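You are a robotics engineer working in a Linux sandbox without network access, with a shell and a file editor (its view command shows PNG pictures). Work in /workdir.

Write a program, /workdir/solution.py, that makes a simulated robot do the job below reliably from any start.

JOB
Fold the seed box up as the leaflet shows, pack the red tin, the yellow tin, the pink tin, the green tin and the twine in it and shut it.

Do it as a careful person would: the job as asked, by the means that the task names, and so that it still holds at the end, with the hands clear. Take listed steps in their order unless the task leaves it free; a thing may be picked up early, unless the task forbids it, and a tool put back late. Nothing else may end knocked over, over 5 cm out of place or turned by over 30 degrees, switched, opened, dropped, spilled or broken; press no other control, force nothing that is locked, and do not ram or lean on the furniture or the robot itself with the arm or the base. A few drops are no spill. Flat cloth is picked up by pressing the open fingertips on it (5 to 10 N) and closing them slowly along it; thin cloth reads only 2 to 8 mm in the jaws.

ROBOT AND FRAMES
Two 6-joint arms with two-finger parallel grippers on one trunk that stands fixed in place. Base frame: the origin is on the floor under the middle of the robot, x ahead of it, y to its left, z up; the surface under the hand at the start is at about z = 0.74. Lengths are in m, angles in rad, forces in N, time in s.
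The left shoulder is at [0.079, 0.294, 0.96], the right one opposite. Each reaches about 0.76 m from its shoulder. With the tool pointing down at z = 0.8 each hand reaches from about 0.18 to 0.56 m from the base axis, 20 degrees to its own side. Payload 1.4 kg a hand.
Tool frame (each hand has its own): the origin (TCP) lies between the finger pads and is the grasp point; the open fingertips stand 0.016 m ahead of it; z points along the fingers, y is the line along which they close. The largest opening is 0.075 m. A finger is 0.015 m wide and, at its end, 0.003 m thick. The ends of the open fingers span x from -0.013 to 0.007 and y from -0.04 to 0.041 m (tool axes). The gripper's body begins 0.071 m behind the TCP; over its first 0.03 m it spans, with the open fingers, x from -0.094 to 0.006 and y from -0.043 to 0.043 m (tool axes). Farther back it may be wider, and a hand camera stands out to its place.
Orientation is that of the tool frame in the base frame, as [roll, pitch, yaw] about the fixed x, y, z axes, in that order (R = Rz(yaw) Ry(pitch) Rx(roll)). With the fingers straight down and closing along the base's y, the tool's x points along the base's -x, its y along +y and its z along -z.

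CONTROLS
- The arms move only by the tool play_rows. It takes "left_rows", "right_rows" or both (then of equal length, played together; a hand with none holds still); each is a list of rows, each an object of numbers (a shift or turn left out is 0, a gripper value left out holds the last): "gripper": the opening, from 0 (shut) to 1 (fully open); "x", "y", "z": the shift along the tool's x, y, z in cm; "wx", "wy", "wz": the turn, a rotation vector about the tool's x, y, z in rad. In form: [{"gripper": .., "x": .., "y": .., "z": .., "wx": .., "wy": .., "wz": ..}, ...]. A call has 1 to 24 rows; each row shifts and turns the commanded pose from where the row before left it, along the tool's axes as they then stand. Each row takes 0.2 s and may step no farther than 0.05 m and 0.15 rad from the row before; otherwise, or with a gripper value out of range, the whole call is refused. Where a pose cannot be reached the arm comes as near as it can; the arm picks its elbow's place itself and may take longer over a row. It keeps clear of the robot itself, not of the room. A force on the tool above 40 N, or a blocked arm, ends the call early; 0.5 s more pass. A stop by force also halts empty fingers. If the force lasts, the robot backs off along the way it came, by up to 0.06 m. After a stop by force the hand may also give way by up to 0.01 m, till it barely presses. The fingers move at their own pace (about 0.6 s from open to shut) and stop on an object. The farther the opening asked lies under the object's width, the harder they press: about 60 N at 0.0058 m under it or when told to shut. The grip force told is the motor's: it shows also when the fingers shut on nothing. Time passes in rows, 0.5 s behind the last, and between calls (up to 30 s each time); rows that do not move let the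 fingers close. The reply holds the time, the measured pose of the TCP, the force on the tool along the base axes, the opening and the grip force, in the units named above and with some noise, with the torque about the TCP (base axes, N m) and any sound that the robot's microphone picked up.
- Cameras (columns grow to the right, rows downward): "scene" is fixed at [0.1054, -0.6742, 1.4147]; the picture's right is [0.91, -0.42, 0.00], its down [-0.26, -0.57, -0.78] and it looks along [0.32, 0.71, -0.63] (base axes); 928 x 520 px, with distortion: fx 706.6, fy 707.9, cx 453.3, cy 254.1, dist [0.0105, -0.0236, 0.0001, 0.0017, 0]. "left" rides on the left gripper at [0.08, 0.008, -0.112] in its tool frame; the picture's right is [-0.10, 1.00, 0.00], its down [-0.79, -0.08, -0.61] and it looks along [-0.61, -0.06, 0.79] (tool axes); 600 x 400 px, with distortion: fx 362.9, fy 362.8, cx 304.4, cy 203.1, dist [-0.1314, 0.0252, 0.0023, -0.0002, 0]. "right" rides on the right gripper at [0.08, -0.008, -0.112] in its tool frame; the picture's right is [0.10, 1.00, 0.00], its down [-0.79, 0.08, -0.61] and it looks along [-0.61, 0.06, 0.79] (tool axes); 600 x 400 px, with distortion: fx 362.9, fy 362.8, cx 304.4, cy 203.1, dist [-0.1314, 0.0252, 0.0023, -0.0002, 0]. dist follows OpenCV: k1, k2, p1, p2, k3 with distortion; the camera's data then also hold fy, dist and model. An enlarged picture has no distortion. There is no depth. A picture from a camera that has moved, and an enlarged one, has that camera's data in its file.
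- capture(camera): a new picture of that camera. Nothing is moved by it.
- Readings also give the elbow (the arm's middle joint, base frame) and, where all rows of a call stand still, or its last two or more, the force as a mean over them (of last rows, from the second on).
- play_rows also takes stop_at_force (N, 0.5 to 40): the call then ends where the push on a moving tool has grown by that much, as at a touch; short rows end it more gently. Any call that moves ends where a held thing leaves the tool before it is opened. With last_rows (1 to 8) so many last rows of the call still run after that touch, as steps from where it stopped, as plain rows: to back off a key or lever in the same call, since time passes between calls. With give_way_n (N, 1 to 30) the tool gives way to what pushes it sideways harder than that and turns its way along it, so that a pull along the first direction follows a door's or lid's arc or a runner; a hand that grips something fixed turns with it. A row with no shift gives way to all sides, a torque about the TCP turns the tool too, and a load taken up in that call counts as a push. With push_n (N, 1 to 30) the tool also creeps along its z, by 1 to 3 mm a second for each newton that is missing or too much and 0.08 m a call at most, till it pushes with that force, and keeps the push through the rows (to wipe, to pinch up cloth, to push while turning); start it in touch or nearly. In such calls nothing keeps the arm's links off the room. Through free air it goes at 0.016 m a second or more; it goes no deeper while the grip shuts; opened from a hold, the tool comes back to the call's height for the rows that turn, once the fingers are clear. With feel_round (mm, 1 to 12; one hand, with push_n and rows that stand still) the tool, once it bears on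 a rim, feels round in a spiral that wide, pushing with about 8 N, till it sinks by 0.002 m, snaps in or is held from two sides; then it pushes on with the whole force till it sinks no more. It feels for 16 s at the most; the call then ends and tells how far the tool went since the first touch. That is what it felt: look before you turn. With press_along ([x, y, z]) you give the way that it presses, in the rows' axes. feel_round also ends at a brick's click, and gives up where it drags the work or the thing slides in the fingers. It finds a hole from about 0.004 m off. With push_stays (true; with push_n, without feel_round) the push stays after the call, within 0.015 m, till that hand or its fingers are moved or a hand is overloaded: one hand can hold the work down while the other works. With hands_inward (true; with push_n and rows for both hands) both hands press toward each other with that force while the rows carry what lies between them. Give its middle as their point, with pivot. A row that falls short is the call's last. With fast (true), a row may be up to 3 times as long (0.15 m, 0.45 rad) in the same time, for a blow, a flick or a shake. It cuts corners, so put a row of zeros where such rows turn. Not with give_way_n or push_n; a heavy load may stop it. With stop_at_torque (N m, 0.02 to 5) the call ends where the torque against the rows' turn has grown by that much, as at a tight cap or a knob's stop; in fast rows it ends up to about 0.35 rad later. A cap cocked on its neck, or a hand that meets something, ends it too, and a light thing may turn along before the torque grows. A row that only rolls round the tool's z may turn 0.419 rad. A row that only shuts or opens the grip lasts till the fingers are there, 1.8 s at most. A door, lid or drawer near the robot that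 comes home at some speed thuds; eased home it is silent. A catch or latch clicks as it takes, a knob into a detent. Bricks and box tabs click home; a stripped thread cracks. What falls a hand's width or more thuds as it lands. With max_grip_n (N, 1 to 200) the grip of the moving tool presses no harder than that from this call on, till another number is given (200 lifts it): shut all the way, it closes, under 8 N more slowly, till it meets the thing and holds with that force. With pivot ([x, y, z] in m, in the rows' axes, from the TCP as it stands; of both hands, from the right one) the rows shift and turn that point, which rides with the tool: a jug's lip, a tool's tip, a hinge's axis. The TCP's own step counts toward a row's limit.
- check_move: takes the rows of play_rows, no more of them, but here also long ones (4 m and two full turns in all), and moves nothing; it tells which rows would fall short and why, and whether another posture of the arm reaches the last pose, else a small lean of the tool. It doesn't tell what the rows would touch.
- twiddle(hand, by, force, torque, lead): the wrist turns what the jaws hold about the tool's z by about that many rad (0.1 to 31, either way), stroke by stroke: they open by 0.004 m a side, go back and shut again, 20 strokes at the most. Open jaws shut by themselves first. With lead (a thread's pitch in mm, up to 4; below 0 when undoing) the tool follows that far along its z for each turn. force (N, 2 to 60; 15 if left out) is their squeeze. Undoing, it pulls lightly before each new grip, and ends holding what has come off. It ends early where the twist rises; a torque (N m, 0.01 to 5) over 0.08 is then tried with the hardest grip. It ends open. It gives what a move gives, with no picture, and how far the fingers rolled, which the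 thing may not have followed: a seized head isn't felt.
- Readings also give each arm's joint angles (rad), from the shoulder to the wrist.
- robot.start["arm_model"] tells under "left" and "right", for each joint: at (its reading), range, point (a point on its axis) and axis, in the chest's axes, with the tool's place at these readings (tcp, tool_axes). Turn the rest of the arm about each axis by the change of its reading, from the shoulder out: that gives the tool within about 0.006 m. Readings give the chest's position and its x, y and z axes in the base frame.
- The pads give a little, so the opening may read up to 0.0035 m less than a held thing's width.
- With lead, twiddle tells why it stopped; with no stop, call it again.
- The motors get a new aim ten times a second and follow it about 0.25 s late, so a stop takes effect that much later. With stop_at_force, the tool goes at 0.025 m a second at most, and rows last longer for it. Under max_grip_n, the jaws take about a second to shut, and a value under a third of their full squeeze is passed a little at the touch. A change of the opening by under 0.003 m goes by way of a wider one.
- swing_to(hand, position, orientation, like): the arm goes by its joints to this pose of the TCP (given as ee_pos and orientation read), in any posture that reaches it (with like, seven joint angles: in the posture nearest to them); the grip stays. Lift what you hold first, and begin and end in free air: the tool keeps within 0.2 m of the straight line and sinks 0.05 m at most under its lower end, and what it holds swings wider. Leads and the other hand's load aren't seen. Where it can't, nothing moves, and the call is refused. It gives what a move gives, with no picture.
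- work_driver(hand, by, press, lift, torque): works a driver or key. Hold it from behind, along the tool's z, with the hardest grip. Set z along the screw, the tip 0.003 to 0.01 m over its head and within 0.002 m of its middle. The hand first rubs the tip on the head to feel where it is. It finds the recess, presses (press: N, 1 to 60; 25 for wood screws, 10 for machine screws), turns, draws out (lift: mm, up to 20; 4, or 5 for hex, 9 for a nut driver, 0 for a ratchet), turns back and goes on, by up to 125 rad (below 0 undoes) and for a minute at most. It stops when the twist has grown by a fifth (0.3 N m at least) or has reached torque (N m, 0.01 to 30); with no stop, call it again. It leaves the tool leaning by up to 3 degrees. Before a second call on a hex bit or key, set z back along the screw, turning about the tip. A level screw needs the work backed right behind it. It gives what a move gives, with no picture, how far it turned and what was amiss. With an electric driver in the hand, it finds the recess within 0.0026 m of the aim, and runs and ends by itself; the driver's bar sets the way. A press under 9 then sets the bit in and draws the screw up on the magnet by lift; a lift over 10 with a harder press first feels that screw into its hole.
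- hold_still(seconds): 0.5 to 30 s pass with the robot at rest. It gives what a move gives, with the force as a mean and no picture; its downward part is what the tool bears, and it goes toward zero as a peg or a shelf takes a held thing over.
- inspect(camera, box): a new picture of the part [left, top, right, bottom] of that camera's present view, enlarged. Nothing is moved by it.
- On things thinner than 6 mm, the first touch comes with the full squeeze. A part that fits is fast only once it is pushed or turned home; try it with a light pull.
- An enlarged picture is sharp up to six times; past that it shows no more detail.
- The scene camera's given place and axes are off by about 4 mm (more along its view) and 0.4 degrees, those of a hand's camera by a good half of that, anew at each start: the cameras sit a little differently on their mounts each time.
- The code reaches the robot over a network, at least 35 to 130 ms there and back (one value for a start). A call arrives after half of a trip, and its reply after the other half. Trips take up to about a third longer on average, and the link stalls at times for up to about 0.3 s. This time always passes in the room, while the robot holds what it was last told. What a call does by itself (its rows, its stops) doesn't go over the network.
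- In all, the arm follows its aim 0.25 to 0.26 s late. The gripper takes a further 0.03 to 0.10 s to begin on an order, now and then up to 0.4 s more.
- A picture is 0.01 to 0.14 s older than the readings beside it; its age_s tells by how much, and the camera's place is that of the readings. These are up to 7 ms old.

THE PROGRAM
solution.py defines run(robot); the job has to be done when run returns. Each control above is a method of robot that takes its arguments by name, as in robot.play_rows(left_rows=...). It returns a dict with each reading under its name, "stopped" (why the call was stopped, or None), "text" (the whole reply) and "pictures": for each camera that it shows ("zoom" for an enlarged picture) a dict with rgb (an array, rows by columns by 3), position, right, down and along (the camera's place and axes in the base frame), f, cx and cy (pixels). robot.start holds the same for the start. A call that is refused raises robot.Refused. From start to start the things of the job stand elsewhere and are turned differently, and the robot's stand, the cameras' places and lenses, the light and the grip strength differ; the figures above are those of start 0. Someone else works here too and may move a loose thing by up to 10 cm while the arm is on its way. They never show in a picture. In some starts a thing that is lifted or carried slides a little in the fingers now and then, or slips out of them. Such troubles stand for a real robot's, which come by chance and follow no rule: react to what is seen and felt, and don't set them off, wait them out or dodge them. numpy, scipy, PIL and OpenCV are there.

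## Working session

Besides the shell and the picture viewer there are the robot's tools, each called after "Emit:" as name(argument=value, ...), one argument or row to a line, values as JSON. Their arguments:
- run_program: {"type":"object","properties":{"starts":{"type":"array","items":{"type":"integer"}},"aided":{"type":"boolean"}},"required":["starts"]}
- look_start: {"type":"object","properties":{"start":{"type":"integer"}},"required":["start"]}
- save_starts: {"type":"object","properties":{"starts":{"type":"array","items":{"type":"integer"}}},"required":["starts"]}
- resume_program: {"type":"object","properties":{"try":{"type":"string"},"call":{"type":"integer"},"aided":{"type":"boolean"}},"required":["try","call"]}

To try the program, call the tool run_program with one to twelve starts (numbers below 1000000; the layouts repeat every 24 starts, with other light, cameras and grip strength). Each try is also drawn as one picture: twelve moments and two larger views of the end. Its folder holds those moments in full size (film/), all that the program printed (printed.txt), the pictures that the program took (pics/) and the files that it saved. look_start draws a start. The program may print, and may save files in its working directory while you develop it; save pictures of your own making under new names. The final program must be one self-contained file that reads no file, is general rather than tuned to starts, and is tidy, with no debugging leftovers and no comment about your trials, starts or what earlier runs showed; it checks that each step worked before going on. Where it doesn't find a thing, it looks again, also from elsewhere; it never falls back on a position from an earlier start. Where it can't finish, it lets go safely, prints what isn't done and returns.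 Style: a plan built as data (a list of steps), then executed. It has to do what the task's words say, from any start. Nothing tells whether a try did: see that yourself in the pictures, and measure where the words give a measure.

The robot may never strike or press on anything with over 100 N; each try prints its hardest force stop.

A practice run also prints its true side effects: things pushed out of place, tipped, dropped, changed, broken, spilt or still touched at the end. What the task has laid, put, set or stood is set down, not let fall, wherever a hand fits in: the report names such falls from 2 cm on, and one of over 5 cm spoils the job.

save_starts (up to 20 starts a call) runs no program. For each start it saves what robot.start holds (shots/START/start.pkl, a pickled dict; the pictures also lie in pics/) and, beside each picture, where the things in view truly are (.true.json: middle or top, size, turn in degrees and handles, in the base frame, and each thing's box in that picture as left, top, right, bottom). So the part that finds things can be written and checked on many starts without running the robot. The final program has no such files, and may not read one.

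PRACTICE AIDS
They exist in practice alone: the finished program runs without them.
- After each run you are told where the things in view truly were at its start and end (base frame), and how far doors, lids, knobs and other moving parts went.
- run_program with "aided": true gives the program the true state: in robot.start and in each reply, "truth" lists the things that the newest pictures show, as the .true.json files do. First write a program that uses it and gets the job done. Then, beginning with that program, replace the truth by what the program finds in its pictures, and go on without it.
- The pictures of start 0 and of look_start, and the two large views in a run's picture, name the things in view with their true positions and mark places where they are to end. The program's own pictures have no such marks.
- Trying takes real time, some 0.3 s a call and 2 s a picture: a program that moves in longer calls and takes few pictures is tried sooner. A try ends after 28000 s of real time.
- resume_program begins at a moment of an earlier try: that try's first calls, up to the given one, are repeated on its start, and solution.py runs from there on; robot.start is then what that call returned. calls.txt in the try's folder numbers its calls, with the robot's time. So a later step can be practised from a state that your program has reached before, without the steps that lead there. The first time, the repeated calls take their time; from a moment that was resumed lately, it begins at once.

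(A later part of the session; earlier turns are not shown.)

```bash
cd /workdir/dev; cat mot.py world.py
```

```text
DOWN = np.diag([-1.0, 1.0, -1.0])
OPEN = 0.075
FRICTION = np.array([4.5, 13.5, 8.0, 4.5, 7.5, 7.5]) / 1000
STIFFNESS = np.array([80.0, 80.0, 80.0, 10.0, 10.0, 10.0])
PLAY = 0.0022
# An arm's errors: joint zeros, shift and tilt of its mount, shift and turn of its camera.
ERROR_SPREAD = np.array([0.035] * 6 + [0.01, 0.005, 0.004] + [0.01] * 2 + [0.0015] * 3 + [0.004] * 3)


class Trouble(Exception):
    pass


def attitude(yaw, pitch=0.0, roll=0.0):
    """Fingers down, pitched away from the camera, rolled along the closing line, then turned (degrees)."""
    y, p, r = np.radians([yaw, pitch, roll])
    return rz(y) @ rx(r) @ ry(-p) @ DOWN


def at_tip(R, tip):
    return pose(R, np.asarray(tip) - R @ TIP)


def between(A, B, s):
    R = A[:3, :3] @ from_rotvec(s * rotvec(A[:3, :3].T @ B[:3, :3]))
    return at_tip(R, (1 - s) * apply(A, TIP) + s * apply(B, TIP))


def read_pose(hand, reading):
    return pose(Rot.from_euler('xyz', reading[hand + '_orientation']).as_matrix(), reading[hand + '_ee_pos'])


def mount(hand, error):
    R = from_rotvec([error[9], error[10], 0.0])
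    return pose(R, SHOULDER[hand] - R @ SHOULDER[hand] + error[6:9])


def wrist_sag(hand, q):
    points, axes, T = chain(hand, q)
    torque = np.sum(np.cross(apply(T, [-0.035, 0, -0.11]) - points, [0, 0, -9.0]) * axes, 1)
    return np.tanh(torque / 0.05) * [0, 0, 0, 0.004, 0.002, 0.004]


def true_pose(hand, q, side, error):
    return mount(hand, error) @ forward(hand, q + error[:6] + wrist_sag(hand, q) - PLAY * side)


class Key:
    """Where a hand is to be: tool pose, opening (m), and the force (N, base axes) that a point of it is to push with."""

    def __init__(self, T, grip=None, push=(0, 0, 0), point=TIP, speed=0.15, by_joints=False, rest=0):
        self.T, self.grip, self.push, self.point = T, grip, np.array(push, float), np.array(point, float)
        self.speed, self.by_joints, self.rest = speed, by_joints, rest


class Arm:
    def __init__(self, hand, reading):
        self.hand = hand
        self.error = np.zeros(17)
        self.side, self.bias, self.push = np.zeros(6), np.zeros(6), np.zeros(3)
        self.point, self.in_doubt = TIP, False
        self.sent = read_pose(hand, reading)
        self.read(reading)
        self.aim = self.q.copy()
        self.grip = self.width

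    def read(self, reading):
        self.q = solve_joints(self.hand, read_pose(self.hand, reading))[0]
        self.width = reading[self.hand + '_gripper_width']
        self.force = np.array(reading.get(self.hand + '_mean force', reading[self.hand + '_contact_force']))

    def restart(self, reading):
        self.sent, self.aim, self.push, self.bias = read_pose(self.hand, reading), self.q.copy(), np.zeros(3), np.zeros(6)
        self.in_doubt = True

    @property
    def T(self):
        return true_pose(self.hand, self.q, self.side, self.error)

    @property
    def tip(self):
        return apply(self.T, TIP)

    @property
    def goal(self):
        return true_pose(self.hand, self.aim, self.side, self.error)

    def needed(self):
        """The push that would bring the fingertips to their goal against what holds them now."""
        J = jacobian(self.hand, self.q, self.point)[:3]
        return self.push + np.linalg.solve(J / STIFFNESS @ J.T, apply(self.goal, self.point) - apply(self.T, self.point))

    def joints(self, T):
        q, room = solve_joints(self.hand, inverse(mount(self.hand, self.error)) @ T)
        q = q - self.error[:6]
        return q - wrist_sag(self.hand, q), min(room + 0.03, np.min(q - Q_LOW), np.min(Q_HIGH - q))

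    def row(self, q, push, grip):
        """The row that leads the joints to q, allowing for their friction and for the push."""
        self.side = np.clip(self.side + (q - self.aim - PLAY * self.side) / 0.004, -1, 1)
        self.aim, self.push = q + PLAY * self.side, push
        lead = jacobian(self.hand, q, self.point)[:3].T @ push / STIFFNESS
        command = np.clip(self.aim + FRICTION * self.side + self.bias + lead, Q_LOW + 0.005, Q_HIGH - 0.005)
        T = forward(self.hand, command)
        step = inverse(self.sent) @ T
        shift, turn = step[:3, 3], rotvec(step[:3, :3])
        share = min(1.0, 0.0495 / max(np.linalg.norm(shift), 1e-9), 0.149 / max(np.linalg.norm(turn), 1e-9))
        self.sent = self.sent @ pose(from_rotvec(turn * share), shift * share)
        row = dict(zip(('x', 'y', 'z', 'wx', 'wy', 'wz'), map(float, np.r_[100 * shift, turn] * share)))
        if grip is not None and abs(grip - self.grip) > 1e-6:
            self.grip = grip
            row['gripper'] = float(np.clip(grip / OPEN, 0, 1))
        return row


class Hands:
    def __init__(self, robot):
        self.robot = robot
        self.reading = robot.start
        self.arm = {h: Arm(h, robot.start) for h in HANDS}

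    def __getitem__(self, hand):
        return self.arm[hand]

    def take(self, reply):
        self.reading = reply
        for arm in self.arm.values():
            arm.read(reply)

    def play(self, rows, **options):
        count = len(next(iter(rows.values())))
        for k in range(0, count, 24):
            reply = self.robot.play_rows(**{h + '_rows': r[k:k + 24] for h, r in rows.items()}, **options)
            self.take(reply)
            if reply['stopped'] or 'short by' in reply['text']:
                for arm in self.arm.values():
                    arm.restart(reply)
                raise Trouble(reply['stopped'] or [line for line in reply['text'].split('\n') if 'short by' in line][0])

    def move(self, paths, **options):
        """Leads each hand through its keys; the hands pass their n-th keys together."""
        rows = {h: [] for h in paths}
        for n in range(max(map(len, paths.values()))):
            keys = {h: path[min(n, len(path) - 1)] for h, path in paths.items()}
            legs = {h: self.leg(self[h], key) for h, key in keys.items()}
            count = max(c for c, _ in legs.values())
            rest = max(key.rest for key in keys.values())
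            for h, key in keys.items():
                arm, grip, push, point = self[h], self[h].grip, self[h].push, self[h].point
                for k in range(count + rest):
                    s = min(1.0, (k + 1) / count)
                    width = None if key.grip is None else grip + s * (key.grip - grip)
                    if width is not None and s < 1 and min(abs(width - arm.grip), abs(width - key.grip)) < 0.0035:
                        width = None
                    arm.point = point + s * (key.point - point)
                    rows[h].append(arm.row(legs[h][1](s), push + s * (key.push - push), width))
        self.play(rows, **options)

    def travel(self, hand, way):
        arm = self[hand]
        arm.bias = np.zeros(6)
        self.move({hand: [Key(true_pose(hand, q, 0, arm.error), speed=0.2, by_joints=True) for q in way]})
        if arm.in_doubt:
            arm.sent, arm.in_doubt = forward(hand, arm.q + FRICTION * arm.side), False
            self.move({hand: [Key(arm.goal, rest=1)]})

    @staticmethod
    def leg(arm, key):
        A, start = arm.goal, arm.aim - PLAY * arm.side
        end, room = arm.joints(key.T)
        if room < -0.01:
            raise Trouble(f'a pose is out of the {arm.hand} arm\'s reach')

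        def joints(s):
            return start + s * (end - start) if key.by_joints else arm.joints(between(A, key.T, s))[0]
        poses = [forward(arm.hand, joints(s)) for s in np.linspace(0, 1, 5)]
        way = 4 * max(np.linalg.norm(P[:3, 3] - Q[:3, 3]) for P, Q in zip(poses, poses[1:]))
        turn = 4 * max(np.linalg.norm(rotvec(P[:3, :3].T @ Q[:3, :3])) for P, Q in zip(poses, poses[1:]))
        return max(1, int(np.ceil(max(way / min(0.2 * key.speed, 0.042), turn / min(1.6 * key.speed, 0.13)) - 0.05))), joints

    def settle(self, hands, within=0.0012, tries=3):
        """Works off what the joints' friction has left of the way; only for hands that touch nothing."""
        for _ in range(tries):
            rows = {}
            for arm in map(self.arm.get, hands):
                if np.linalg.norm(apply(arm.goal, TIP) - arm.tip) > within:
                    miss, side = arm.aim - arm.q, arm.side.copy()
                    turned = (miss * side < 0) & (np.abs(miss) > 0.003)
                    arm.bias = np.clip(arm.bias + np.where(turned, 0.6, 1.0) * miss, -0.03, 0.03)
                    target = arm.aim - PLAY * side
                    arm.side = np.where(turned, np.sign(miss), side)
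                    arm.aim = target + PLAY * arm.side
                    rows[arm.hand] = [arm.row(target, arm.push, None)]
            if not rows:
                break
            self.play(rows)
def make_hand():
    """Balls (x, y, z, radius; tool frame, m) that cover the hand's body, and those of a finger from its pad outward."""
    body = [(x, y, -72, 15) for x in (-80, -56, -32, -8) for y in (-32, -11, 11, 32)]
    body += [(-44, 0, z, 33) for z in (-100, -130, -160)] + [(x, 0, -123, 11) for x in range(0, 70, 16)] + [(86, 0, -121, 22)]
    levels = ((13.5, -7, 2.5), (6, -14, 3), (-3, -22, 4), (-13, -31, 6), (-24, -42, 8), (-37, -56, 11), (-52, -90, 12))
    finger = [(x, r, z, r) for z, edge, r in levels for x in np.linspace(6 - r, edge + r, 4)]
    return np.array(body) / 1000, np.array(finger) / 1000


BODY, FINGER = make_hand()
FINGER_BALLS = 2 * len(FINGER)
ROOM = 0.012


def balls(arm, q, width):
    """Centres and radii of balls that cover an arm: fingers first, then the hand's body, then the links."""
    points, _, T = chain(arm.hand, q + arm.error[:6])
    finger = FINGER + [0, width / 2, 0, 0]
    hand = np.vstack([finger, finger * [1, -1, 1, 1], BODY])
    links = [points[k] + s * (points[k + 1] - points[k]) for k in (1, 2) for s in np.linspace(0.2, 1, 5)] + [points[4]]
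    centres = np.vstack([apply(T, hand[:, :3]), links])
    return apply(mount(arm.hand, arm.error), centres), np.r_[hand[:, 3], [0.05] * 5 + [0.044] * 5 + [0.04]]


def gap_between(first, second):
    return np.min(cdist(first[0], second[0]) - first[1][:, None] - second[1])


def gap_between_arms(first, second):
    """The room between two arms, less the distance that the robot itself keeps round its links."""
    links = first[1][:, None] > 0.035, second[1] > 0.035
    return np.min(cdist(first[0], second[0]) - first[1][:, None] - second[1] - np.where(links[0] | links[1], 0.05, 0.005))


def make_edges(outline):
    along = np.roll(outline, -1, 0) - outline
    normals = np.c_[along[:, 1], -along[:, 0]] / np.linalg.norm(along, axis=1)[:, None]
    return normals, np.sum(normals * outline, 1)


EDGES = {name: make_edges(panel[3]) for name, panel in PANELS.items()}


def beyond_outline(name, points):
    normals, offsets = EDGES[name]
    return np.max(points[..., :2] @ normals.T - offsets, -1)


class World:
    """What is known of the box and of what else stands on the table."""

    def __init__(self):
        self.box = None
        self.fold = dict.fromkeys(PANELS, 0.0)
        self.clutter = np.zeros((0, 4))

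    def frames(self, **changes):
        return panel_frames(self.box, {k: np.radians(changes.get(k, a)) for k, a in self.fold.items()})

    def gap_to_box(self, shape, frames):
        centres, radii = shape
        gap = 1.0
        for name, F in frames.items():
            local = apply(inverse(F), centres)
            gap = min(gap, np.min(np.hypot(np.maximum(beyond_outline(name, local), 0), local[:, 2]) - radii))
        return gap - CARD / 2

    def gap_to_room(self, shape):
        centres, radii = shape
        plate = np.hypot(np.maximum(centres[:, 0] - 0.16, 0), np.maximum(centres[:, 2] - 0.85, 0)) - radii
        table = (centres[:, 2] - radii)[FINGER_BALLS:] - TABLE
        gap = min(plate.min(), table.min())
        return min(gap, gap_between(shape, (self.clutter[:, :3], self.clutter[:, 3]))) if len(self.clutter) else gap


def resting_joints(hand):
    return np.array([0.7 if hand == 'left' else -0.5, 0.05, 0.05, 1.3, 0.0, 0.0])


class Router:
    """Finds ways through free air for the arms."""

    def __init__(self, hands, world):
        self.hands, self.world = hands, world

    def gap(self, arm, q, frames, other):
        shape = balls(arm, q, arm.width)
        return min(self.world.gap_to_box(shape, frames), self.world.gap_to_room(shape), gap_between_arms(shape, other),
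                   np.min(shape[0][:, 2] - shape[1]) - TABLE)

    def way(self, hand, start, end, other_joints):
        """Joint places that lead an arm from start to end, clear of everything; None if none is found."""
        arm, partner = self.hands[hand], self.hands[other_hand(hand)]
        frames, other = self.world.frames(), balls(partner, other_joints, partner.width)
        ends = [(forward(hand, q), self.gap(arm, q, frames, other)) for q in (start, end)]

        def free(a, b):
            for s in sorted(np.linspace(0, 1, 3 + int(np.abs((b - a) * [3, 3, 3, 2, 2, 1]).max() / 0.08)), key=lambda s: abs(s - 0.5)):
                q = a + s * (b - a)
                place = forward(hand, q)[:3, 3]
                need = min([0.03] + [gap - 0.002 + 0.15 * np.linalg.norm(place - T[:3, 3]) for T, gap in ends])
                if self.gap(arm, q, frames, other) < need:
                    return False
            return True

        def raised(q, height):
            T = forward(hand, q)
            inward = (SHOULDER[hand] - T[:3, 3]) * [1, 1, 0]
            for share in (0, 0.1, 0.2):
                joints, room = solve_joints(hand, pose(T[:3, :3], T[:3, 3] + height * UP + share * inward))
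                if room > 0:
                    return joints
            return q
        if free(start, end):
            return [end]
        lifts = [(raised(start, h), raised(end, h)) for h in (0.04, 0.09, 0.16)]
        for a, b in lifts:
            for places in ([b], [a], [a, b]):
                if all(map(free, [start] + places, places + [end])):
                    return places + [end]
        outs = [a for a, _ in lifts if free(start, a)][-1:]
        ins = [b for _, b in lifts if free(b, end)][-1:]
        chance = np.random.default_rng(0)
        for n in range(80):
            via = (start + end) / 2 + chance.random() * (resting_joints(hand) - (start + end) / 2) + chance.normal(0, 0.3, 6)
            via = np.clip(via, Q_LOW + 0.2, Q_HIGH - 0.2)
            if solve_joints(hand, forward(hand, via))[1] > 0.1 and self.gap(arm, via, frames, other) > 0.03:
                a, b = (outs if n % 2 else []), (ins if n % 4 < 2 else [])
                if free(([start] + a)[-1], via) and free(via, (b + [end])[0]):
                    return a + [via] + b + [end]
        return None

    def go(self, **targets):
        """Brings hands to poses (None: to rest), one after the other; a hand without a target steps aside if need be."""
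        goals = {h: resting_joints(h) if T is None else self.hands[h].joints(T)[0] for h, T in targets.items()}
        moves = list(goals.items())
        rests = [(h, resting_joints(h)) for h in HANDS]
        orders = [moves, moves[::-1]] + [[r] + m for r in rests for m in (moves, moves[::-1])] + [rests + moves, rests[::-1] + moves]
        for order in orders:
            places, legs = {h: self.hands[h].aim for h in HANDS}, []
            for hand, q in order:
                if np.abs(q - places[hand]).max() > 0.01:
                    legs.append((hand, self.way(hand, places[hand], q, places[other_hand(hand)])))
                    places[hand] = q
                    if legs[-1][1] is None:
                        break
            else:
                for hand, way in legs:
                    self.hands.travel(hand, way)
                return
        raise Trouble('no free way for the arms')
```

```bash
cd /workdir/dev; cat job.py dbg.py d1.py
```

```text
def cos_sin(degrees):
    return np.cos(np.radians(degrees)), np.sin(np.radians(degrees))


def key_in(F, R, place, point=(0, 0, 16), push=(0, 0, 0), grip=None, **how):
    """The key that puts a point of the tool (mm) at a place (mm) of the frame F; R and push are in that frame too."""
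    point = np.array(point) / 1000
    T = F @ pose(R, np.array(place) / 1000 - R @ point)
    return Key(T, None if grip is None else grip / 1000, F[:3, :3] @ push, point, **how)


class Crease:
    """Keys for a hand that closes across a flat crease: x runs outward over the panel, z up (mm, degrees, N)."""

    def __init__(self, box, name, along, hand, flip, pitch):
        _, point, axis, _ = PANELS[name]
        self.local = pose(np.c_[np.cross(UP, axis), -axis, UP], point + np.abs(axis) * along / 1000)
        self.box, self.hand, self.flip, self.pitch, self.overlap = box, hand, flip, pitch, 12

    def finger(self, side, x, z, opening, lean, push, **how):
        R = ry(-np.radians(lean)) @ attitude(-90 * self.flip, self.pitch)
        point = (0.5 + np.clip(self.pitch, -5.5, 5.5), side * self.flip * opening / 2, 16)
        return key_in(self.box @ self.local, R, (x, 0, z), point, (push[0], 0, push[1]), **how)

    def outer(self, x, z, opening=75, lean=0, push=(0, 0), **how):
        return self.finger(1, x, z, opening, lean, push, **how)

    def middle(self, x, z, opening=75, lean=0, push=(0, 0), **how):
        return self.finger(0, x, z, opening, lean, push, **how)

    def inner(self, x, z, opening=75, lean=0, push=(0, 0), **how):
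        return self.finger(-1, x, z, opening, lean, push, **how)

    def arc(self, length, overlap, angle, force, **how):
        """The outer pad, reaching this far past the edge of a panel at this angle, presses square on it with the force."""
        c, s = cos_sin(angle)
        opening = np.interp(angle, (80, 90), (75, 75))
        place = (length * c + 1.5 * s, length * s - overlap) if angle < 90 else (length - overlap) * np.array([c, s]) + [1.5 * s, -1.5 * c]
        along = np.interp(angle, (20, 60), (4.5, 0)) * (force > 0) + 0.2 * force
        push = force * np.array([-s, c]) - along * np.array([c, s])
        return self.outer(*place, opening, np.interp(angle, (10, 40), (-4, 0)), push, grip=opening, **how)

    def felt(self, arm, length):
        """The panel's angle by the place of the outer fingertip, and the force with which that presses square on it."""
        F = self.box @ self.local
        x, _, z = 1000 * apply(inverse(F) @ arm.T, arm.point)
        angle = np.degrees(np.arccos(min(x / length, 1)) if x > 0 else np.arctan2(z, x))
        c, s = cos_sin(angle)
        return angle, F[:3, :3].T @ arm.needed() @ [-s, 0, c]


class Hold:
    """Shut fingers that pin a flat panel to the table."""

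    def __init__(self, hand, spot, R):
        self.hand, self.spot, self.R = hand, spot, R
        self.corner = min(((x, y, 16) for x in (-5, 6) for y in (-2, 2)), key=lambda c: R[2] @ c)

    def key(self, box, height, force=0, **how):
        back = -self.R[:, 2] * height * 0.5 * [1, 1, 0]
        return key_in(box, self.R, np.array([*self.spot, 1.5 + height]) + back, self.corner, (0, 0, -force), grip=0, **how)


class Job:
    def __init__(self, robot):
        self.robot, self.hands, self.world = robot, Hands(robot), World()
        self.router = Router(self.hands, self.world)
        self.eyes = Eyes(robot, self.hands, self.world, self.router)
        self.hold = None

    def move(self, hand, *keys, **options):
        self.hands.move({hand: list(keys)}, **options)
        if DEV: rep(self, hand)

    def sweep(self, hand, keys):
        """How much room (m) a hand has along its keys, from its joints' ends and from the room; and what it sweeps."""
        arm, shapes, room = self.hands[hand], [], 1.0
        for key in keys:
            q, reach = arm.joints(key.T)
            if reach < 0.03:
                return -1.0, None
            shapes.append(balls(arm, q, OPEN if key.grip is None else key.grip))
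            room = min(room, reach / 10, self.world.gap_to_room(shapes[-1]) + 0.005)
        return room, tuple(np.concatenate(part) for part in zip(*shapes))

    def holds(self, hand, spots, states):
        """The ways in which a hand can pin the box, with the room that each leaves, its cost and its shape."""
        arm, box, found = self.hands[hand], self.world.box, []
        frames = [self.world.frames(**state) for state in states]
        for (*spot, cost), bearing, lean, spin in product(spots, range(0, 360, 30), (20, 35, 48), range(0, 360, 90)):
            hold = Hold(hand, spot, rz(np.radians(bearing)) @ ry(np.radians(lean)) @ attitude(spin))
            q, reach = arm.joints(hold.key(box, 0).T)
            if reach > 0.05 and arm.joints(hold.key(box, 50).T)[1] > 0.03:
                shape = balls(arm, q, 0.0)
                room = min(reach / 10, self.world.gap_to_room(shape) + 0.005)
                if room > 0.008:
                    high = shape[0][:, 2] - shape[1] > TABLE + 0.022
                    room = min([room] + [self.world.gap_to_box((shape[0][high], shape[1][high]), f) + 0.005 for f in frames])
                    found.append((room, cost + abs(lean - 30) * 1e-4, hold, shape))
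        return [f for f in found if f[0] > 0.008]

    def arrange(self, options, spots, states):
        """Of the options (cost, hand, keys, stance) the stance with most room, and the other hand's hold to go with it."""
        ranked = []
        for cost, hand, keys, stance in options:
            room, swept = self.sweep(hand, keys)
            if room > 0.003:
                ranked.append((min(room, 0.02) - cost, room, cost, hand, swept, stance))
        best, holds = (-1.0, None, None), {}
        for score, room, cost, hand, swept, stance in sorted(ranked, key=lambda r: -r[0]):
            if score <= best[0]:
                break
            if not spots:
                return stance, None
            if hand not in holds:
                holds[hand] = self.holds(other_hand(hand), spots, states)
            for hold_room, hold_cost, hold, shape in sorted(holds[hand], key=lambda h: h[1]):
                least = min(room, hold_room, 0.02)
                if least - cost - hold_cost > best[0]:
                    least = min(least, gap_between_arms(shape, swept))
                    if least > 0.002 and least - cost - hold_cost > best[0]:
                        best = (least - cost - hold_cost, stance, hold)
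        if best[1] is None:
            raise Trouble('the hands cannot get at the box where it lies')
        if DEV: print('arrange', round(best[0], 4), {k: v for k, v in vars(best[1]).items() if np.ndim(v) == 0}, best[2].spot, best[2].R[:, 2].round(2) * 10)
        return best[1:]

    def open_to(self, hand, opening):
        arm = self.hands[hand]
        if abs(arm.width - opening / 1000) > 0.004:
            self.hands.move({hand: [Key(arm.goal, opening / 1000, rest=3)]}, max_grip_n=200)

    def descend(self, hand, key, *before):
        """Comes down to a key, slowly at the end and with the joints' friction worked off just above it."""
        def above(height, speed):
            return Key(pose(key.T[:3, :3], key.T[:3, 3] + height * UP), key.grip, point=key.point, speed=speed)
        self.hands.move({hand: [*before, above(0.02, 0.12), above(0.006, 0.04)]})
        self.hands.settle([hand])
        self.move(hand, above(0, 0.015))

    def pin(self, hold, force=20):
        box, hand = self.world.box, hold.hand
        self.hands.move({hand: [hold.key(box, 20, speed=0.1), hold.key(box, 6, speed=0.04)]})
        self.hands.settle([hand], within=0.002, tries=2)
        self.move(hand, hold.key(box, 0, speed=0.015), hold.key(box, 0, 3, rest=1), hold.key(box, 0, force / 2), hold.key(box, 0, force, rest=1))
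        self.hold = hold, box

    def unpin(self):
        if self.hold:
            hold, box = self.hold
            self.hands.move({hold.hand: [hold.key(box, 0, 8), hold.key(box, 0, rest=1), hold.key(box, 50, speed=0.08)]})
            self.hold = None

    def lift_edge(self, crease, length, strength):
        """Pinches the panel's edge, with the inner finger on the card before the crease, and rolls the hand inward."""
        hand, arm, press = crease.hand, self.hands[crease.hand], strength * np.array([-5, -13])
        self.descend(hand, crease.middle(length - 32, 0, lean=-2.5, grip=75))
        self.hands.move({hand: [crease.middle(length - 32, 0, lean=-2.5, push=(0, -force), rest=1) for force in (3, 7)]})
        self.move(hand, crease.middle(length - 35, 0, 70, -2.5, (-1, -7), grip=0, rest=4), max_grip_n=4)
        opening = arm.width * 1000
        pressed = crease.middle(length - opening / 2, 0, opening, -2.5, press, rest=2)
        self.move(hand, pressed)
        self.move(hand, pressed, max_grip_n=14 * strength)
        x = length - opening
        self.move(hand, crease.inner(x, 1.5, opening, 2, press, speed=0.05), crease.inner(x, 1.5, opening, 19, press, speed=0.06))
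        self.hands.move({hand: [crease.inner(x, 1.5, opening, 8, press * [0, 0.4], speed=0.1)]})
        self.move(hand, crease.inner(x, 1.5, 75, 4, (0, -2), grip=75, rest=2), crease.outer(length + 12, 45, speed=0.1), max_grip_n=200)

    def engage(self, crease, length, angle):
        """Brings the outer pad against the edge of a panel that stands at this angle."""
        c, s = cos_sin(angle)
        hand, height = crease.hand, max(length * s - crease.overlap, -1.5)
        press = (0, -3 if height < 4 else 0)
        height = -1.5 if height < 4 else height
        self.descend(hand, crease.outer(length * c + 9, height, lean=-4, grip=75), crease.outer(length * c + 12, length * s + 30))
        self.move(hand, crease.outer(length * c + 9, height, lean=-4, push=press),
                  crease.outer(length * c + 1.5 * s, height, lean=-4, push=np.add(press, (-2, 0)), speed=0.03))
        return length * s - height

    def bend(self, crease, length, start, peak, strength):
        """Pushes a raised panel over toward the peak angle, step by step, with as much force as it turns out to need."""
        hand, arm = crease.hand, self.hands[crease.hand]
        overlap = self.engage(crease, length, start)
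        angle, force, stalls = start, 1.5 * strength, 0
        if start < 20:
            self.move(hand, *[crease.arc(length, overlap, a, f * strength, speed=0.03) for a, f in ((start + 1, 1), (start + 12, 3.5), (start + 24, 5))])
            angle, force = start + 22, 5 * strength
        for _ in range(14):
            if angle > peak - 3 or stalls == 2:
                break
            goal = min(angle + 16, peak + 4)
            self.move(hand, crease.arc(length, overlap, goal, force, speed=0.06))
            reached, force = crease.felt(arm, length)
            stalls = stalls + 1 if force > 9 * strength and reached < angle + 4 else 0
            angle, force = reached, np.clip(force, 0, 9.5 * strength)
        return angle, force

    def leave(self, crease, length, angle):
        keys = [crease.arc(length, crease.overlap, a, 0, speed=0.08) for a in np.linspace(angle, max(angle - 65, 0.4 * angle), 5)[1:]]
        x = length * cos_sin(max(angle - 65, 0.4 * angle))[0]
        self.move(crease.hand, *keys, crease.outer(x + 10, length + 25, 75, grip=75, speed=0.1))

    def raise_panel(self, name, length, alongs, spots, strength, peak):
        options = []
        for (along, cost), hand, flip, pitch in product(alongs, HANDS, (1, -1), (0, 15, -15, 30, -30)):
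            crease = Crease(self.world.box, name, along, hand, flip, pitch)
            keys = [crease.arc(length, 10, a, 0) for a in (45, 90, peak)]
            keys += [crease.inner(-18, 1.5, lean=19), crease.outer(length + 9, -1.5, lean=-4), crease.outer(length + 12, 60)]
            options.append((cost + abs(pitch) * 3e-4, hand, keys, crease))
        crease, hold = self.arrange(options, spots, [{name: 90}])
        hand = crease.hand
        self.open_to(hold.hand, 0)
        self.open_to(hand, 75)
        self.router.go(**{hold.hand: hold.key(self.world.box, 50).T, hand: crease.outer(length + 12, 45).T})
        self.look(hand)
        self.pin(hold)
        dwell = iter((8, 0.5, 0.5, 0.5, 8))
        for _ in range(9):
            crease.box, start = self.world.box, self.world.fold[name]
            if start < 3.5:
                self.lift_edge(crease, length, strength)
            else:
                angle, force = self.bend(crease, length, start, 55 if start < 15 else peak, strength)
                if angle > 100:
                    d = next(dwell, None)
                    if d is None: break
                    self.hands.take(self.robot.hold_still(seconds=d)); rep(self, hand, f'held {d}')
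                self.leave(crease, length, angle)
            self.look(hand)
        self.unpin()

    def survey(self):
        self.eyes.survey()

    def side(self, name):
        sign = 1 if name == 'far side' else -1
        spots = [(sign * u, v, abs(u - 40) * 2e-5 + abs(v) * 2e-5) for u in (-30, 10, 50) for v in (-100, -60, 60, 100)]
        self.raise_panel(name, 51.5, [(0, 0), (30, 0.001), (-30, 0.001), (55, 0.002), (-55, 0.002)], spots, 1.0, 140)
import pickle, time, builtins, os, glob, traceback
DEV=True; GAUGE=100.0
_LOG=open('log.txt','w')
def print(*a,**k): builtins.print(*a,file=_LOG,flush=True)
np.set_printoptions(precision=1, suppress=True, linewidth=200)
NAMES={'left side':'far side','right side':'near side','left front ear':'far front ear','left back ear':'far back ear','right front ear':'near front ear','right back ear':'near back ear','front wall':'front','wall top':'top','inner wall':'inner','back wall':'back','lid':'lid','lid flap':'flap','left lid wing':'far wing','right lid wing':'near wing'}
short=lambda n:n if ' ' not in n else ''.join(w[0] for w in n.split()).upper()
LAST={}
def true_folds(r): return {NAMES[t['name'][9:]]:t['now'] for t in r.get('truth') or [] if t['name'].startswith('seed box') and t['name'][9:] in NAMES}
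def true_box(r):
    b={t['name']:t for t in r.get('truth') or []}.get('seed box')
    return None if b is None else box_frame(b['centre'][0],b['centre'][1],np.radians(b['yaw']-180))
def tr(r):
    out=[]; b={t['name']:t for t in r.get('truth') or []}.get('seed box')
    if b:
        s=f"box {b['centre'][0]*1000:.0f} {b['centre'][1]*1000:.0f} {b['yaw']%360-180:.0f}"+(f" tilt {b['tilt']}" if b['tilt'] else '')
        if LAST.get('box')!=s: out.append(s); LAST['box']=s
    for n,a in true_folds(r).items():
        if abs(LAST.get(n,0)-a)>1.0: out.append(f"{short(n)}={a:.0f}"); LAST[n]=a
    return ' '.join(out)
def rep(J,h,label=''):
    H=J.hands; B=J.world.box; a=H[h]; t=apply(inverse(B)@a.T,a.point)*1000; g=apply(inverse(B)@a.goal,a.point)*1000
    f=lambda v:' '.join(f'{x:.0f}' for x in v).replace('-0 ','0 ')
    print(f"[{H.reading['time_s']:.0f}]{label} {h[0].upper()} {f(t)} e {f(t-g)} w{a.width*1000:.0f} n {f(B[:3,:3].T@a.needed())} |",tr(H.reading),*[l for l in H.reading['text'].split('\n') if 'click' in l or 'thud' in l])
def keep(E,view,reply):
    E.reply=reply; v=copy.copy(view); n=len(glob.glob('v*.pkl'))
    pickle.dump(dict(view=vars(v),box=E.world.box,fold=dict(E.world.fold),true_box=true_box(reply),true_fold=true_folds(reply),truth=reply.get('truth'),time=E.hands.reading['time_s'],errors={h:E.hands[h].error for h in HANDS}),open(f'v{n:03}.pkl','wb'))
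def snap(J,r=0.22,c=(0,0,0.03)):
    v=SCENE[0]; p=apply(J.world.box,c); u=v.project(p); k=r*v.f[0]/np.linalg.norm(p-v.T[:3,3])
    J.robot.inspect(camera='scene',box=[int(max(0,u[0]-k)),int(max(0,u[1]-k*.56)),int(min(927,u[0]+k)),int(min(519,u[1]+k*.56))])
SCENE=[]
def true_look(J,hand,*a,**k):
    J.eyes.picture(hand); r=J.eyes.reply
    J.world.fold.update(true_folds(r))
    if true_box(r) is not None: J.world.box=true_box(r)
    print('look',tr(r))
class Counted:
    def __init__(s,robot,n=0): s.r=robot; s.n=n; s.start=robot.start; s.Refused=robot.Refused
    def __getattr__(s,k):
        def f(**a): s.n+=1; return getattr(s.r,k)(**a)
        return f
def dev_run(robot,plan,until=99):
    here=os.path.basename(os.getcwd()); st=here.split('start')[-1]; first=0; t=robot.start['time_s']; R=Counted(robot)
    if t>0:
        def key(p): return abs(float(p.split('_')[-1][:-4])-t)
        best=min(sorted(glob.glob(f'/workdir/runs/*_start{st}/ck_*.pkl'))[::-1],key=key); c=pickle.load(open(best,'rb')); print('resume',best,t)
        R.start=c['start']; R.n=c['n']; J=Job(R); first=c['step']
        for h in HANDS: vars(J.hands[h]).update(c['arms'][h])
        vars(J.world).update(c['world']); vars(J).update(c['job']); J.hands.take(robot.start)
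    else: J=Job(R)
    SCENE.append(View(R.start['pictures']['scene']))
    for k,(title,step,*args) in enumerate(plan):
        if k<first or k>=until: continue
        print('==',k,title); t0=time.process_time()
        try: getattr(J,step)(*args)
        except Exception:
            e=traceback.format_exc(); print(e[-700:] if 'Trouble:' not in e else e.split('Trouble:')[-1]); break
        J.hands.take(R.hold_still(seconds=0.5))
        job={k:v for k,v in vars(J).items() if k not in('robot','hands','world','router','eyes','hold')}
        pickle.dump(dict(start=R.start,n=R.n,step=k+1,arms={h:vars(J.hands[h]) for h in HANDS},world=vars(J.world),job=job),open(f"ck_{k+1}_{J.hands.reading['time_s']}.pkl",'wb'))
        print(f"-- call {R.n} t {J.hands.reading['time_s']:.0f} cpu {time.process_time()-t0:.0f}")
Job.look=true_look
PLAN=[('survey','survey'),('far side','side','far side')]
def run(robot): dev_run(robot,PLAN)
```

```bash
cd /workdir/dev; cat flat.py eyes.py; cat fake.py fakehook.py mon.py dv.py sub.py
```

```text
from scipy import ndimage as ndi
from scipy.optimize import least_squares


def make_marks():
    """Points on the flat blank's dark lines (creases, slits, slots) and on its outline, with their normals."""
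    lines = [((-30, 76.6), (30, 76.6)), ((-84, -271), (84, -271))] + [((-90, v), (90, v)) for v in (-127.8, -76.6, 127.8, 134.2)]
    half = [((96.5, -70), (96.5, 70)), ((92.5, -138), (92.5, -262)), ((103, 73.3), (143, 73.3)), ((103, -73.3), (143, -73.3)),
            ((98.5, 80), (98.5, 125)), ((98.5, -80), (98.5, -125)), ((38, 70.2), (70, 70.2))]
    spans = [(np.array(a) / 1000, np.array(b) / 1000, False) for a, b in lines + half + [mirrored(line) for line in half]]
    outlines = [(1000 * panel[3]).astype(np.float32) for panel in PANELS.values()]
    for *_, outline in PANELS.values():
        for a, b in zip(outline, np.roll(outline, -1, 0)):
            beside = 1000 * (a + b) / 2 + 5 * unit(b - a)[::-1] * [1, -1]
            if np.linalg.norm(b - a) > 0.012 and all(cv2.pointPolygonTest(o, tuple(beside), False) < 0 for o in outlines):
                spans.append((a, b, True))
    marks = []
    for a, b, rim in spans:
        n, d = max(1, int(np.linalg.norm(b - a) / 0.008)), unit(b - a)
        marks += [[*(a + t * (b - a)), CARD / 2, d[1], -d[0], 0, rim] for t in (np.arange(n) + 0.5) / n]
    marks = np.array(marks)
    return marks[:, :3], marks[:, 3:6], marks[:, 6] > 0


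MARKS, MARK_NORMALS, ON_RIM = make_marks()


def tones(rgb):
    """Log brightness, log warmth, and whether a pixel may be card or table."""
    log = np.log(rgb.astype(np.float32) + 4)
    light, warmth = log.mean(2), log[..., 0] - log[..., 2]
    bright = light > np.percentile(light, 60) - 0.3
    wooden = (warmth > 0.5 * np.median(warmth[bright])) & (light > np.median(light[bright]) - 0.9)
    wooden = cv2.morphologyEx(wooden.astype(np.uint8), cv2.MORPH_CLOSE, np.ones((7, 7)))
    return np.dstack([light, warmth, cv2.erode(wooden, np.ones((5, 5)))]).astype(np.float32)


def sample(view, image, points):
    pixels = view.project(points).astype(np.float32).reshape(len(points), -1, 2)
    found = cv2.remap(image, pixels[..., 0], pixels[..., 1], cv2.INTER_LINEAR)
    return found.reshape(points.shape[:-1] + image.shape[2:])


def search_blank(view):
    """The place of the flat blank that fits the picture best, from anywhere on the table."""
    cell, corner = 0.002, np.array([-0.25, -0.65])
    x, y = np.meshgrid(corner[0] + cell * np.arange(600), corner[1] + cell * np.arange(750), indexing='ij')
    light, warmth, wooden = np.moveaxis(sample(view, tones(view.rgb), np.dstack([x, y, 0 * x + TABLE + CARD])), 2, 0)
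    wooden = ndi.minimum_filter(wooden, 5) > 0.99
    xx, xy, yy = (ndi.gaussian_filter(light, 1.0, order=o) / 0.015 for o in ((2, 0), (1, 1), (0, 2)))
    gx, gy = (ndi.gaussian_filter(warmth, 1.0, order=o) / 0.03 for o in ((1, 0), (0, 1)))
    square = np.abs(MARK_NORMALS).max(1) > 0.99
    kinds, kind_of = np.unique(np.c_[np.where(ON_RIM[:, None], MARK_NORMALS, np.abs(MARK_NORMALS)), ON_RIM][square].round(),
                               axis=0, return_inverse=True)
    best = (-np.inf, None)
    for yaw in np.radians(np.arange(-60, 61, 2.5)):
        maps = []
        for *normal, rim in kinds:
            a, b, _ = rz(yaw) @ normal
            response = -(a * gx + b * gy) if rim else a * a * xx + 2 * a * b * xy + b * b * yy
            maps.append(cv2.blur(cv2.dilate(np.tanh(response).astype(np.float32), np.ones((4, 4))) - 0.3, (3, 3)) * wooden)
        cells = np.round(MARKS[square] @ rz(yaw).T / cell).astype(int)
        score = sum(maps[k][200 + i:420 + i, 200 + j:550 + j] for k, (i, j, _) in zip(kind_of.ravel(), cells))
        if score.max() > best[0]:
            where = corner + cell * (np.array(np.unravel_index(score.argmax(), score.shape)) + 200)
            best = (score.max(), box_frame(*where, yaw))
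    return best[1]


def mark_responses(view, image, box, span):
    """How much the picture looks like each mark, at offsets across the mark."""
    step, pad = 0.0005, 12
    offsets = step * np.arange(-int(span / step) - pad, int(span / step) + pad + 1)
    along = np.cross(UP, MARK_NORMALS)[:, None, None] * np.linspace(-0.004, 0.004, 9)[:, None]
    strips = sample(view, image, apply(box, MARKS[:, None, None] + offsets[:, None, None] * MARK_NORMALS[:, None, None] + along))
    seen = ndi.minimum_filter1d(strips[..., 2].min(2), 13, axis=1) > 0.99
    ridge = ndi.gaussian_filter1d(strips[..., 0].mean(2), 3, axis=1, order=2) * 750
    edge = -ndi.gaussian_filter1d(strips[..., 1].mean(2), 2, axis=1, order=1) * 80
    return offsets[pad:-pad], (np.tanh(np.where(ON_RIM[:, None], edge, ridge)) * seen)[:, pad:-pad], seen[:, len(offsets) // 2]


def nearest_peaks(offsets, response, reach):
    """For each row the offset and height of the best peak near zero."""
    inner, before, after = response[:, 1:-1], response[:, :-2], response[:, 2:]
    peaks = np.where((inner >= before) & (inner >= after), inner, 0) * np.exp(-0.5 * (offsets[1:-1] / reach) ** 2)
    at = np.arange(len(response)), peaks.argmax(1)
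    a, b, c = before[at], inner[at], after[at]
    shift = np.clip(0.5 * (a - c) / np.minimum(a - 2 * b + c, -1e-6), -1, 1)
    return offsets[1:-1][at[1]] + shift * (offsets[1] - offsets[0]), np.where(peaks[at] > 0.02, b, 0)


def nudged(T, x):
    return T @ pose(from_rotvec(x[3:]), x[:3])


def place_camera(view, box):
    """The camera's pose in the flat blank's frame and its covariance, or None where the picture does not fit."""
    image, view = tones(view.rgb), copy.copy(view)
    offsets, response, _ = mark_responses(view, image, box, 0.05)
    response = ndi.gaussian_filter1d(ndi.maximum_filter1d(response, 7, axis=1), 2, axis=1)
    pivot = apply(inverse(box), view.on_level([[300, 100]], MID)[0])
    shifts = np.arange(-0.03, 0.031, 0.002)
    trials = np.stack(np.meshgrid(shifts, shifts, np.radians(np.arange(-7, 7.1))), -1).reshape(-1, 3)
    across = trials[:, :2] @ MARK_NORMALS[:, :2].T + trials[:, 2:] * np.cross(MARKS - pivot, MARK_NORMALS)[:, 2]
    index = np.clip(np.round((across - offsets[0]) / 0.0005).astype(int), 0, len(offsets) - 1)
    du, dv, turn = trials[response[np.arange(len(MARKS)), index].sum(1).argmax()]
    first = inverse(pose(rz(turn), pivot - rz(turn) @ pivot + [du, dv, 0])) @ inverse(box) @ view.T
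    x, prior = np.zeros(6), np.diag([0.02 ** -2] * 3 + [0.1 ** -2] * 3)
    for reach in (0.006, 0.004, 0.003, 0.002, 0.002, 0.0015, 0.0015):
        view.T = box @ nudged(first, x)
        offsets, response, seen = mark_responses(view, image, box, 0.012)
        found, height = nearest_peaks(offsets, response, 1.5 * reach)
        used = height > 0.3
        if used.sum() < 30:
            return None
        rays = view.rays(view.project(apply(box, MARKS[used] + found[used, None] * MARK_NORMALS[used]))) @ view.T[:3, :3]

        def misses(x):
            T = nudged(first, x)
            d = rays @ T[:3, :3].T
            return np.sum((T[:3, 3] + d * ((CARD / 2 - T[2, 3]) / d[:, 2:]) - MARKS[used]) * MARK_NORMALS[used], 1)
        for _ in range(4):
            miss = misses(x)
            J = np.array([(misses(x + 1e-5 * d) - miss) / 1e-5 for d in np.eye(6)]).T
            weight = height[used] / (1 + (2 * miss / reach) ** 2) ** 2 / 0.001 ** 2
            information = J.T @ (J * weight[:, None]) + prior
            x = x - np.linalg.solve(information, J.T @ (weight * miss) + prior @ x)
    fitting = np.sum(np.abs(miss) < 0.001)
    if fitting < max(40, 0.5 * seen.sum(), 0.62 * used.sum()):
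        return None
    return nudged(first, x), np.linalg.inv(information)


def camera_pose(hand, q, side, lens_mount, error):
    return nudged(true_pose(hand, q, side, error) @ lens_mount, error[11:])


def calibrate(shots, boxes):
    """Fits both arms' errors and the blank's places to the camera poses found over the flat blank."""
    roots = [np.linalg.cholesky(np.linalg.inv(0.5 * shot['spread'] + np.diag([0.0005] * 3 + [0.003] * 3) ** 2)).T for shot in shots]

    def unpack(x):
        return dict(zip(HANDS, x[:34].reshape(2, 17) * ERROR_SPREAD)), [moved(B, d / 100) for B, d in zip(boxes, x[34:].reshape(-1, 3))]

    def misses(x):
        errors, places = unpack(x)
        parts = [x[:34], x[34:] * (GAUGE if DEV else 0.01)]
        for shot, root in zip(shots, roots):
            gap = inverse(camera_pose(*shot['posture'], errors[shot['posture'][0]])) @ places[shot['box']] @ shot['camera']
            parts.append(root @ np.r_[gap[:3, 3], rotvec(gap[:3, :3])])
        return np.concatenate(parts)
    x = least_squares(misses, np.zeros(34 + 3 * len(boxes)), loss='soft_l1', f_scale=2, max_nfev=8).x
    if DEV: print('  calibrate', (np.linalg.norm(misses(x)[34 + 3 * len(boxes):].reshape(-1, 6), axis=1)).round(1))
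    return unpack(x)
class Eyes:
    """Takes pictures with the hands' cameras and keeps the world up to date from them."""

    def __init__(self, robot, hands, world, router):
        self.robot, self.hands, self.world, self.router = robot, hands, world, router
        self.mounts = {h: inverse(read_pose(h, robot.start)) @ View(robot.start['pictures'][h]).T for h in HANDS}

    def picture(self, hand):
        reply = self.robot.capture(camera=hand)
        arm, view = self.hands[hand], View(reply['pictures'][hand])
        view.posture = hand, solve_joints(hand, view.T @ inverse(self.mounts[hand]))[0], arm.side.copy(), self.mounts[hand]
        view.T = camera_pose(*view.posture, arm.error)
        view.hidden = [balls(a, a.q, a.width) for a in self.hands.arm.values()]
        if DEV: keep(self, view, reply)
        return view

    def viewpoint(self, hand, target, R, distance):
        """The tool pose from which the camera has the target in the free, upper half of its picture."""
        lens = self.mounts[hand]
        return pose(R, target - R @ apply(lens, distance * unit([0, -0.25, 1])))

    def usable(self, hand, T, room=0.03):
        arm = self.hands[hand]
        q, reach = arm.joints(T)
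        if reach < 0.1:
            return False
        shape = balls(arm, q, OPEN)
        return min(self.world.gap_to_room(shape), self.world.gap_to_box(shape, self.world.frames())) > room

    def spread_viewpoints(self, hand, count):
        """Views of the blank in postures as unlike each other as the arm allows."""
        chance, found = np.random.default_rng(1), []
        for _ in range(600):
            target = apply(self.world.box, [chance.uniform(-0.06, 0.06), chance.uniform(-0.2, 0.1), 0])
            R = attitude(chance.uniform(-130, 130), chance.uniform(-25, 20), chance.uniform(-25, 25))
            T = self.viewpoint(hand, target, R, chance.uniform(0.22, 0.3))
            q, reach = self.hands[hand].joints(T)
            if reach > 0.2 and T[2, 3] > TABLE + 0.12 and self.usable(hand, T):
                found.append((q, T))
        chosen = found[:1]
        while len(chosen) < min(count, len(found)):
            chosen.append(max(found, key=lambda f: min(np.linalg.norm((f[0] - c[0]) * [2, 2, 2, 1.5, 1.5, 0.6]) for c in chosen)))
        return [T for _, T in sorted(chosen, key=lambda c: c[0][5])]

    def find_blank(self):
        places = [('left', 0.28, 0.1, 0), ('right', 0.28, -0.05, 0), ('left', 0.3, 0.25, 0), ('left', 0.35, 0.1, -60), ('right', 0.35, 0, 60)]
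        for hand, x, y, yaw in places:
            self.router.go(**{hand: at_tip(attitude(yaw, -12), [x, y, 0.97]), other_hand(hand): None})
            view = self.picture(hand)
            box = search_blank(view)
            if place_camera(view, box):
                return box
        raise Trouble('the flat box was not found')

    def survey(self):
        """Finds the flat blank, and learns from pictures of it how the arms differ from their readings."""
        self.world.box = box_frame(0.33, 0.1, 0)
        self.world.box = self.find_blank()
        if DEV: self.world.box = true_box(self.robot.start)
        shots, boxes = [], [self.world.box]
        for hand in HANDS[::-1]:
            self.router.go(**{other_hand(hand): None})
            for T in self.spread_viewpoints(hand, 9):
                self.router.go(**{hand: T})
                view = self.picture(hand)
                placed = place_camera(view, boxes[-1])
                if placed:
                    shots.append(dict(posture=view.posture, box=len(boxes) - 1, camera=placed[0], spread=placed[1]))
        errors, boxes = calibrate(shots, boxes)
        for hand in HANDS:
            self.hands[hand].error = errors[hand]
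        self.world.box = boxes[-1]
        if DEV: print(len(shots), 'shots', {h: (1000 * e).round() for h, e in errors.items()})
import sys; sys.path.insert(0,'/workdir/dev')
import dv, numpy as np
from dv import *
class Fake:
    """Moves exactly as told; for catching slips of the pen and poses out of reach."""
    Refused=type('Refused',(Exception,),{})
    def __init__(s,i):
        s.start=dv.start(i); s.start['truth']=list(dv.truth(i).values()); s.r=dict(s.start); s.n=0
        s.T={h:pose(Rot.from_euler('xyz',s.r[h+'_orientation']).as_matrix(),s.r[h+'_ee_pos']) for h in HANDS}
    def play_rows(s,**k):
        s.r=dict(s.r); s.n+=1
        for h in HANDS:
            for row in k.get(h+'_rows',[]):
                s.T[h]=s.T[h]@pose(from_rotvec([row.get(a,0) for a in('wx','wy','wz')]),[row.get(a,0)/100 for a in 'xyz'])
                if 'gripper' in row: s.r[h+'_gripper_width']=max(row['gripper']*.075,0.055 if k.get('max_grip_n')==4 else 0)
            s.r[h+'_ee_pos']=s.T[h][:3,3].tolist(); s.r[h+'_orientation']=Rot.from_matrix(s.T[h][:3,:3]).as_euler('xyz').tolist()
        s.r['time_s']+=0.6+0.2*max(len(k.get(h+'_rows',[])) for h in HANDS); return s.r
    def hold_still(s,seconds): return s.r
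    def capture(s,camera): return s.r
    def inspect(s,camera,box): return dict(pictures={'zoom':s.start['pictures'][camera]})
if __name__=='__main__':
    os.makedirs('/tmp/f',exist_ok=True); os.chdir('/tmp/f'); os.system('rm -f *.pkl'); g={}; exec(compile(open('/workdir/solution.py').read(),'solution.py','exec'),g)
    g['keep']=lambda *a:None; g['rep']=lambda *a:None; g['pickle']=type('P',(),{'dump':lambda *a:None})
    def survey(J): J.world.box=g['true_box'](J.hands.reading)
    g['Job'].survey=survey
    exec(open('/workdir/dev/fakehook.py').read(),g)
    for i in sys.argv[1:]:
        f=Fake(int(i)); g['print']('#### start',i); g['run'](f)
    os.system('cat log.txt')
def _look(J,hand,*a,**k): pass
Job.look=_look
_le=Job.lift_edge
def _lift(J,c,L,s):
    _le(J,c,L,s); n=[k for k,p in PANELS.items() if np.allclose(np.cross(UP,p[2]),c.local[:3,0]) and abs((p[1]-c.local[:3,3])@c.local[:3,0])<1e-6 and 'ear' not in k][0]; J.world.fold[n]=10; J._n=n
Job.lift_edge=_lift
def _unpin(J,f=Job.unpin):
    f(J)
    if getattr(J,'_n',None): J.world.fold[J._n]=88; J._n=None
Job.unpin=_unpin
import sys; sys.path.insert(0,'/workdir/dev')
from dv import *
run=sys.argv[1]; pat=sys.argv[2] if len(sys.argv)>2 else ''; a=int(sys.argv[3]) if len(sys.argv)>3 else 0; b=int(sys.argv[4]) if len(sys.argv)>4 else 99; cols=int(sys.argv[5]) if len(sys.argv)>5 else 3
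fs=[f for f in sorted(glob.glob(f'/workdir/runs/{run}/pics/*.png')) if pat in os.path.basename(f) and not os.path.basename(f).startswith('000')][a:b]
ims=[]; W=1500//cols
for f in fs:
    im=np.array(Image.open(f).convert('RGB')); im=cv2.resize(im,(W,int(W*im.shape[0]/im.shape[1])),interpolation=cv2.INTER_AREA); cv2.putText(im,os.path.basename(f)[:-4],(3,14),0,0.5,(255,0,0),1); ims.append(im)
montage(ims,cols,'/tmp/a.png'); print(len(fs))
import sys,os,json,pickle,glob
D='/workdir/dev/'
def load(*names,g=None):
    for n in names: exec(compile(open(D+n+'.py').read(),n+'.py','exec'),g)
load('kin','cam',g=globals())
from PIL import Image
np.set_printoptions(precision=4,suppress=True,linewidth=170)
def pic(path):
    d=json.load(open(path[:-4]+'.json')); d['rgb']=np.array(Image.open(path).convert('RGB')); return d
def start(i): return pickle.load(open(f'/workdir/shots/{i}/start.pkl','rb'))
def truth(i):
    T={}
    for c in ['scene','left','right']:
        for t in json.load(open(f'/workdir/shots/{i}/pics/000_{c}.true.json'))['things']: T[t['name']]=t
    return T
def ortho(v,T,x0,x1,y0,y1,res,z=0.0):
    xs=np.arange(x1,x0,-res); ys=np.arange(y1,y0,-res)
    P=np.stack(np.broadcast_arrays(xs[:,None],ys[None,:],z),-1)
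    uv=v.project(apply(T,P)).astype(np.float32)
    return cv2.remap(v.rgb,uv[...,0],uv[...,1],cv2.INTER_CUBIC)
def montage(ims,cols,path,size=None):
    if size: ims=[cv2.resize(i,size,interpolation=cv2.INTER_AREA) for i in ims]
    h=max(i.shape[0] for i in ims); w=max(i.shape[1] for i in ims)
    rows=(len(ims)+cols-1)//cols; M=np.zeros((rows*h,cols*w,3),np.uint8)
    for k,i in enumerate(ims): M[(k//cols)*h:(k//cols)*h+i.shape[0],(k%cols)*w:(k%cols)*w+i.shape[1]]=i
    Image.fromarray(M).save(path)
def scatter(series,w=320,h=240,title=''):
    im=np.full((h,w,3),255,np.uint8); X=np.concatenate([s[0] for s in series]); Y=np.concatenate([s[1] for s in series])
    x0,x1,y0,y1=X.min(),X.max()+1e-9,Y.min(),Y.max()+1e-9
    f=lambda x,y:(int(10+(x-x0)/(x1-x0)*(w-20)),int(h-10-(y-y0)/(y1-y0)*(h-30)))
    cv2.line(im,f(x0,0),f(x1,0),(180,180,180)); cv2.line(im,f(0,y0),f(0,y1),(180,180,180))
    for s,c in zip(series,[(255,0,0),(0,0,255),(0,150,0),(200,120,0),(0,0,0),(150,0,150)]*5):
        for x,y in zip(*s): cv2.circle(im,f(x,y),2,c,-1)
    cv2.putText(im,f'{title} x {x0:.3g}..{x1:.3g} y {y0:.3g}..{y1:.3g}',(3,12),0,0.4,(0,0,0)); cv2.rectangle(im,(0,0),(w-1,h-1),(0,0,0))
    return im
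def sub(f,*pairs):
    f='/workdir/dev/'+f; s=open(f).read()
    for a,b in zip(pairs[::2],pairs[1::2]):
        assert a in s,(f,a); s=s.replace(a,b)
    open(f,'w').write(s)
def swap(f,start,end,new):
    f='/workdir/dev/'+f; s=open(f).read(); i=s.index(start); j=len(s) if end is None else s.index(end,i+1)
    open(f,'w').write(s[:i]+new+s[j:])
```

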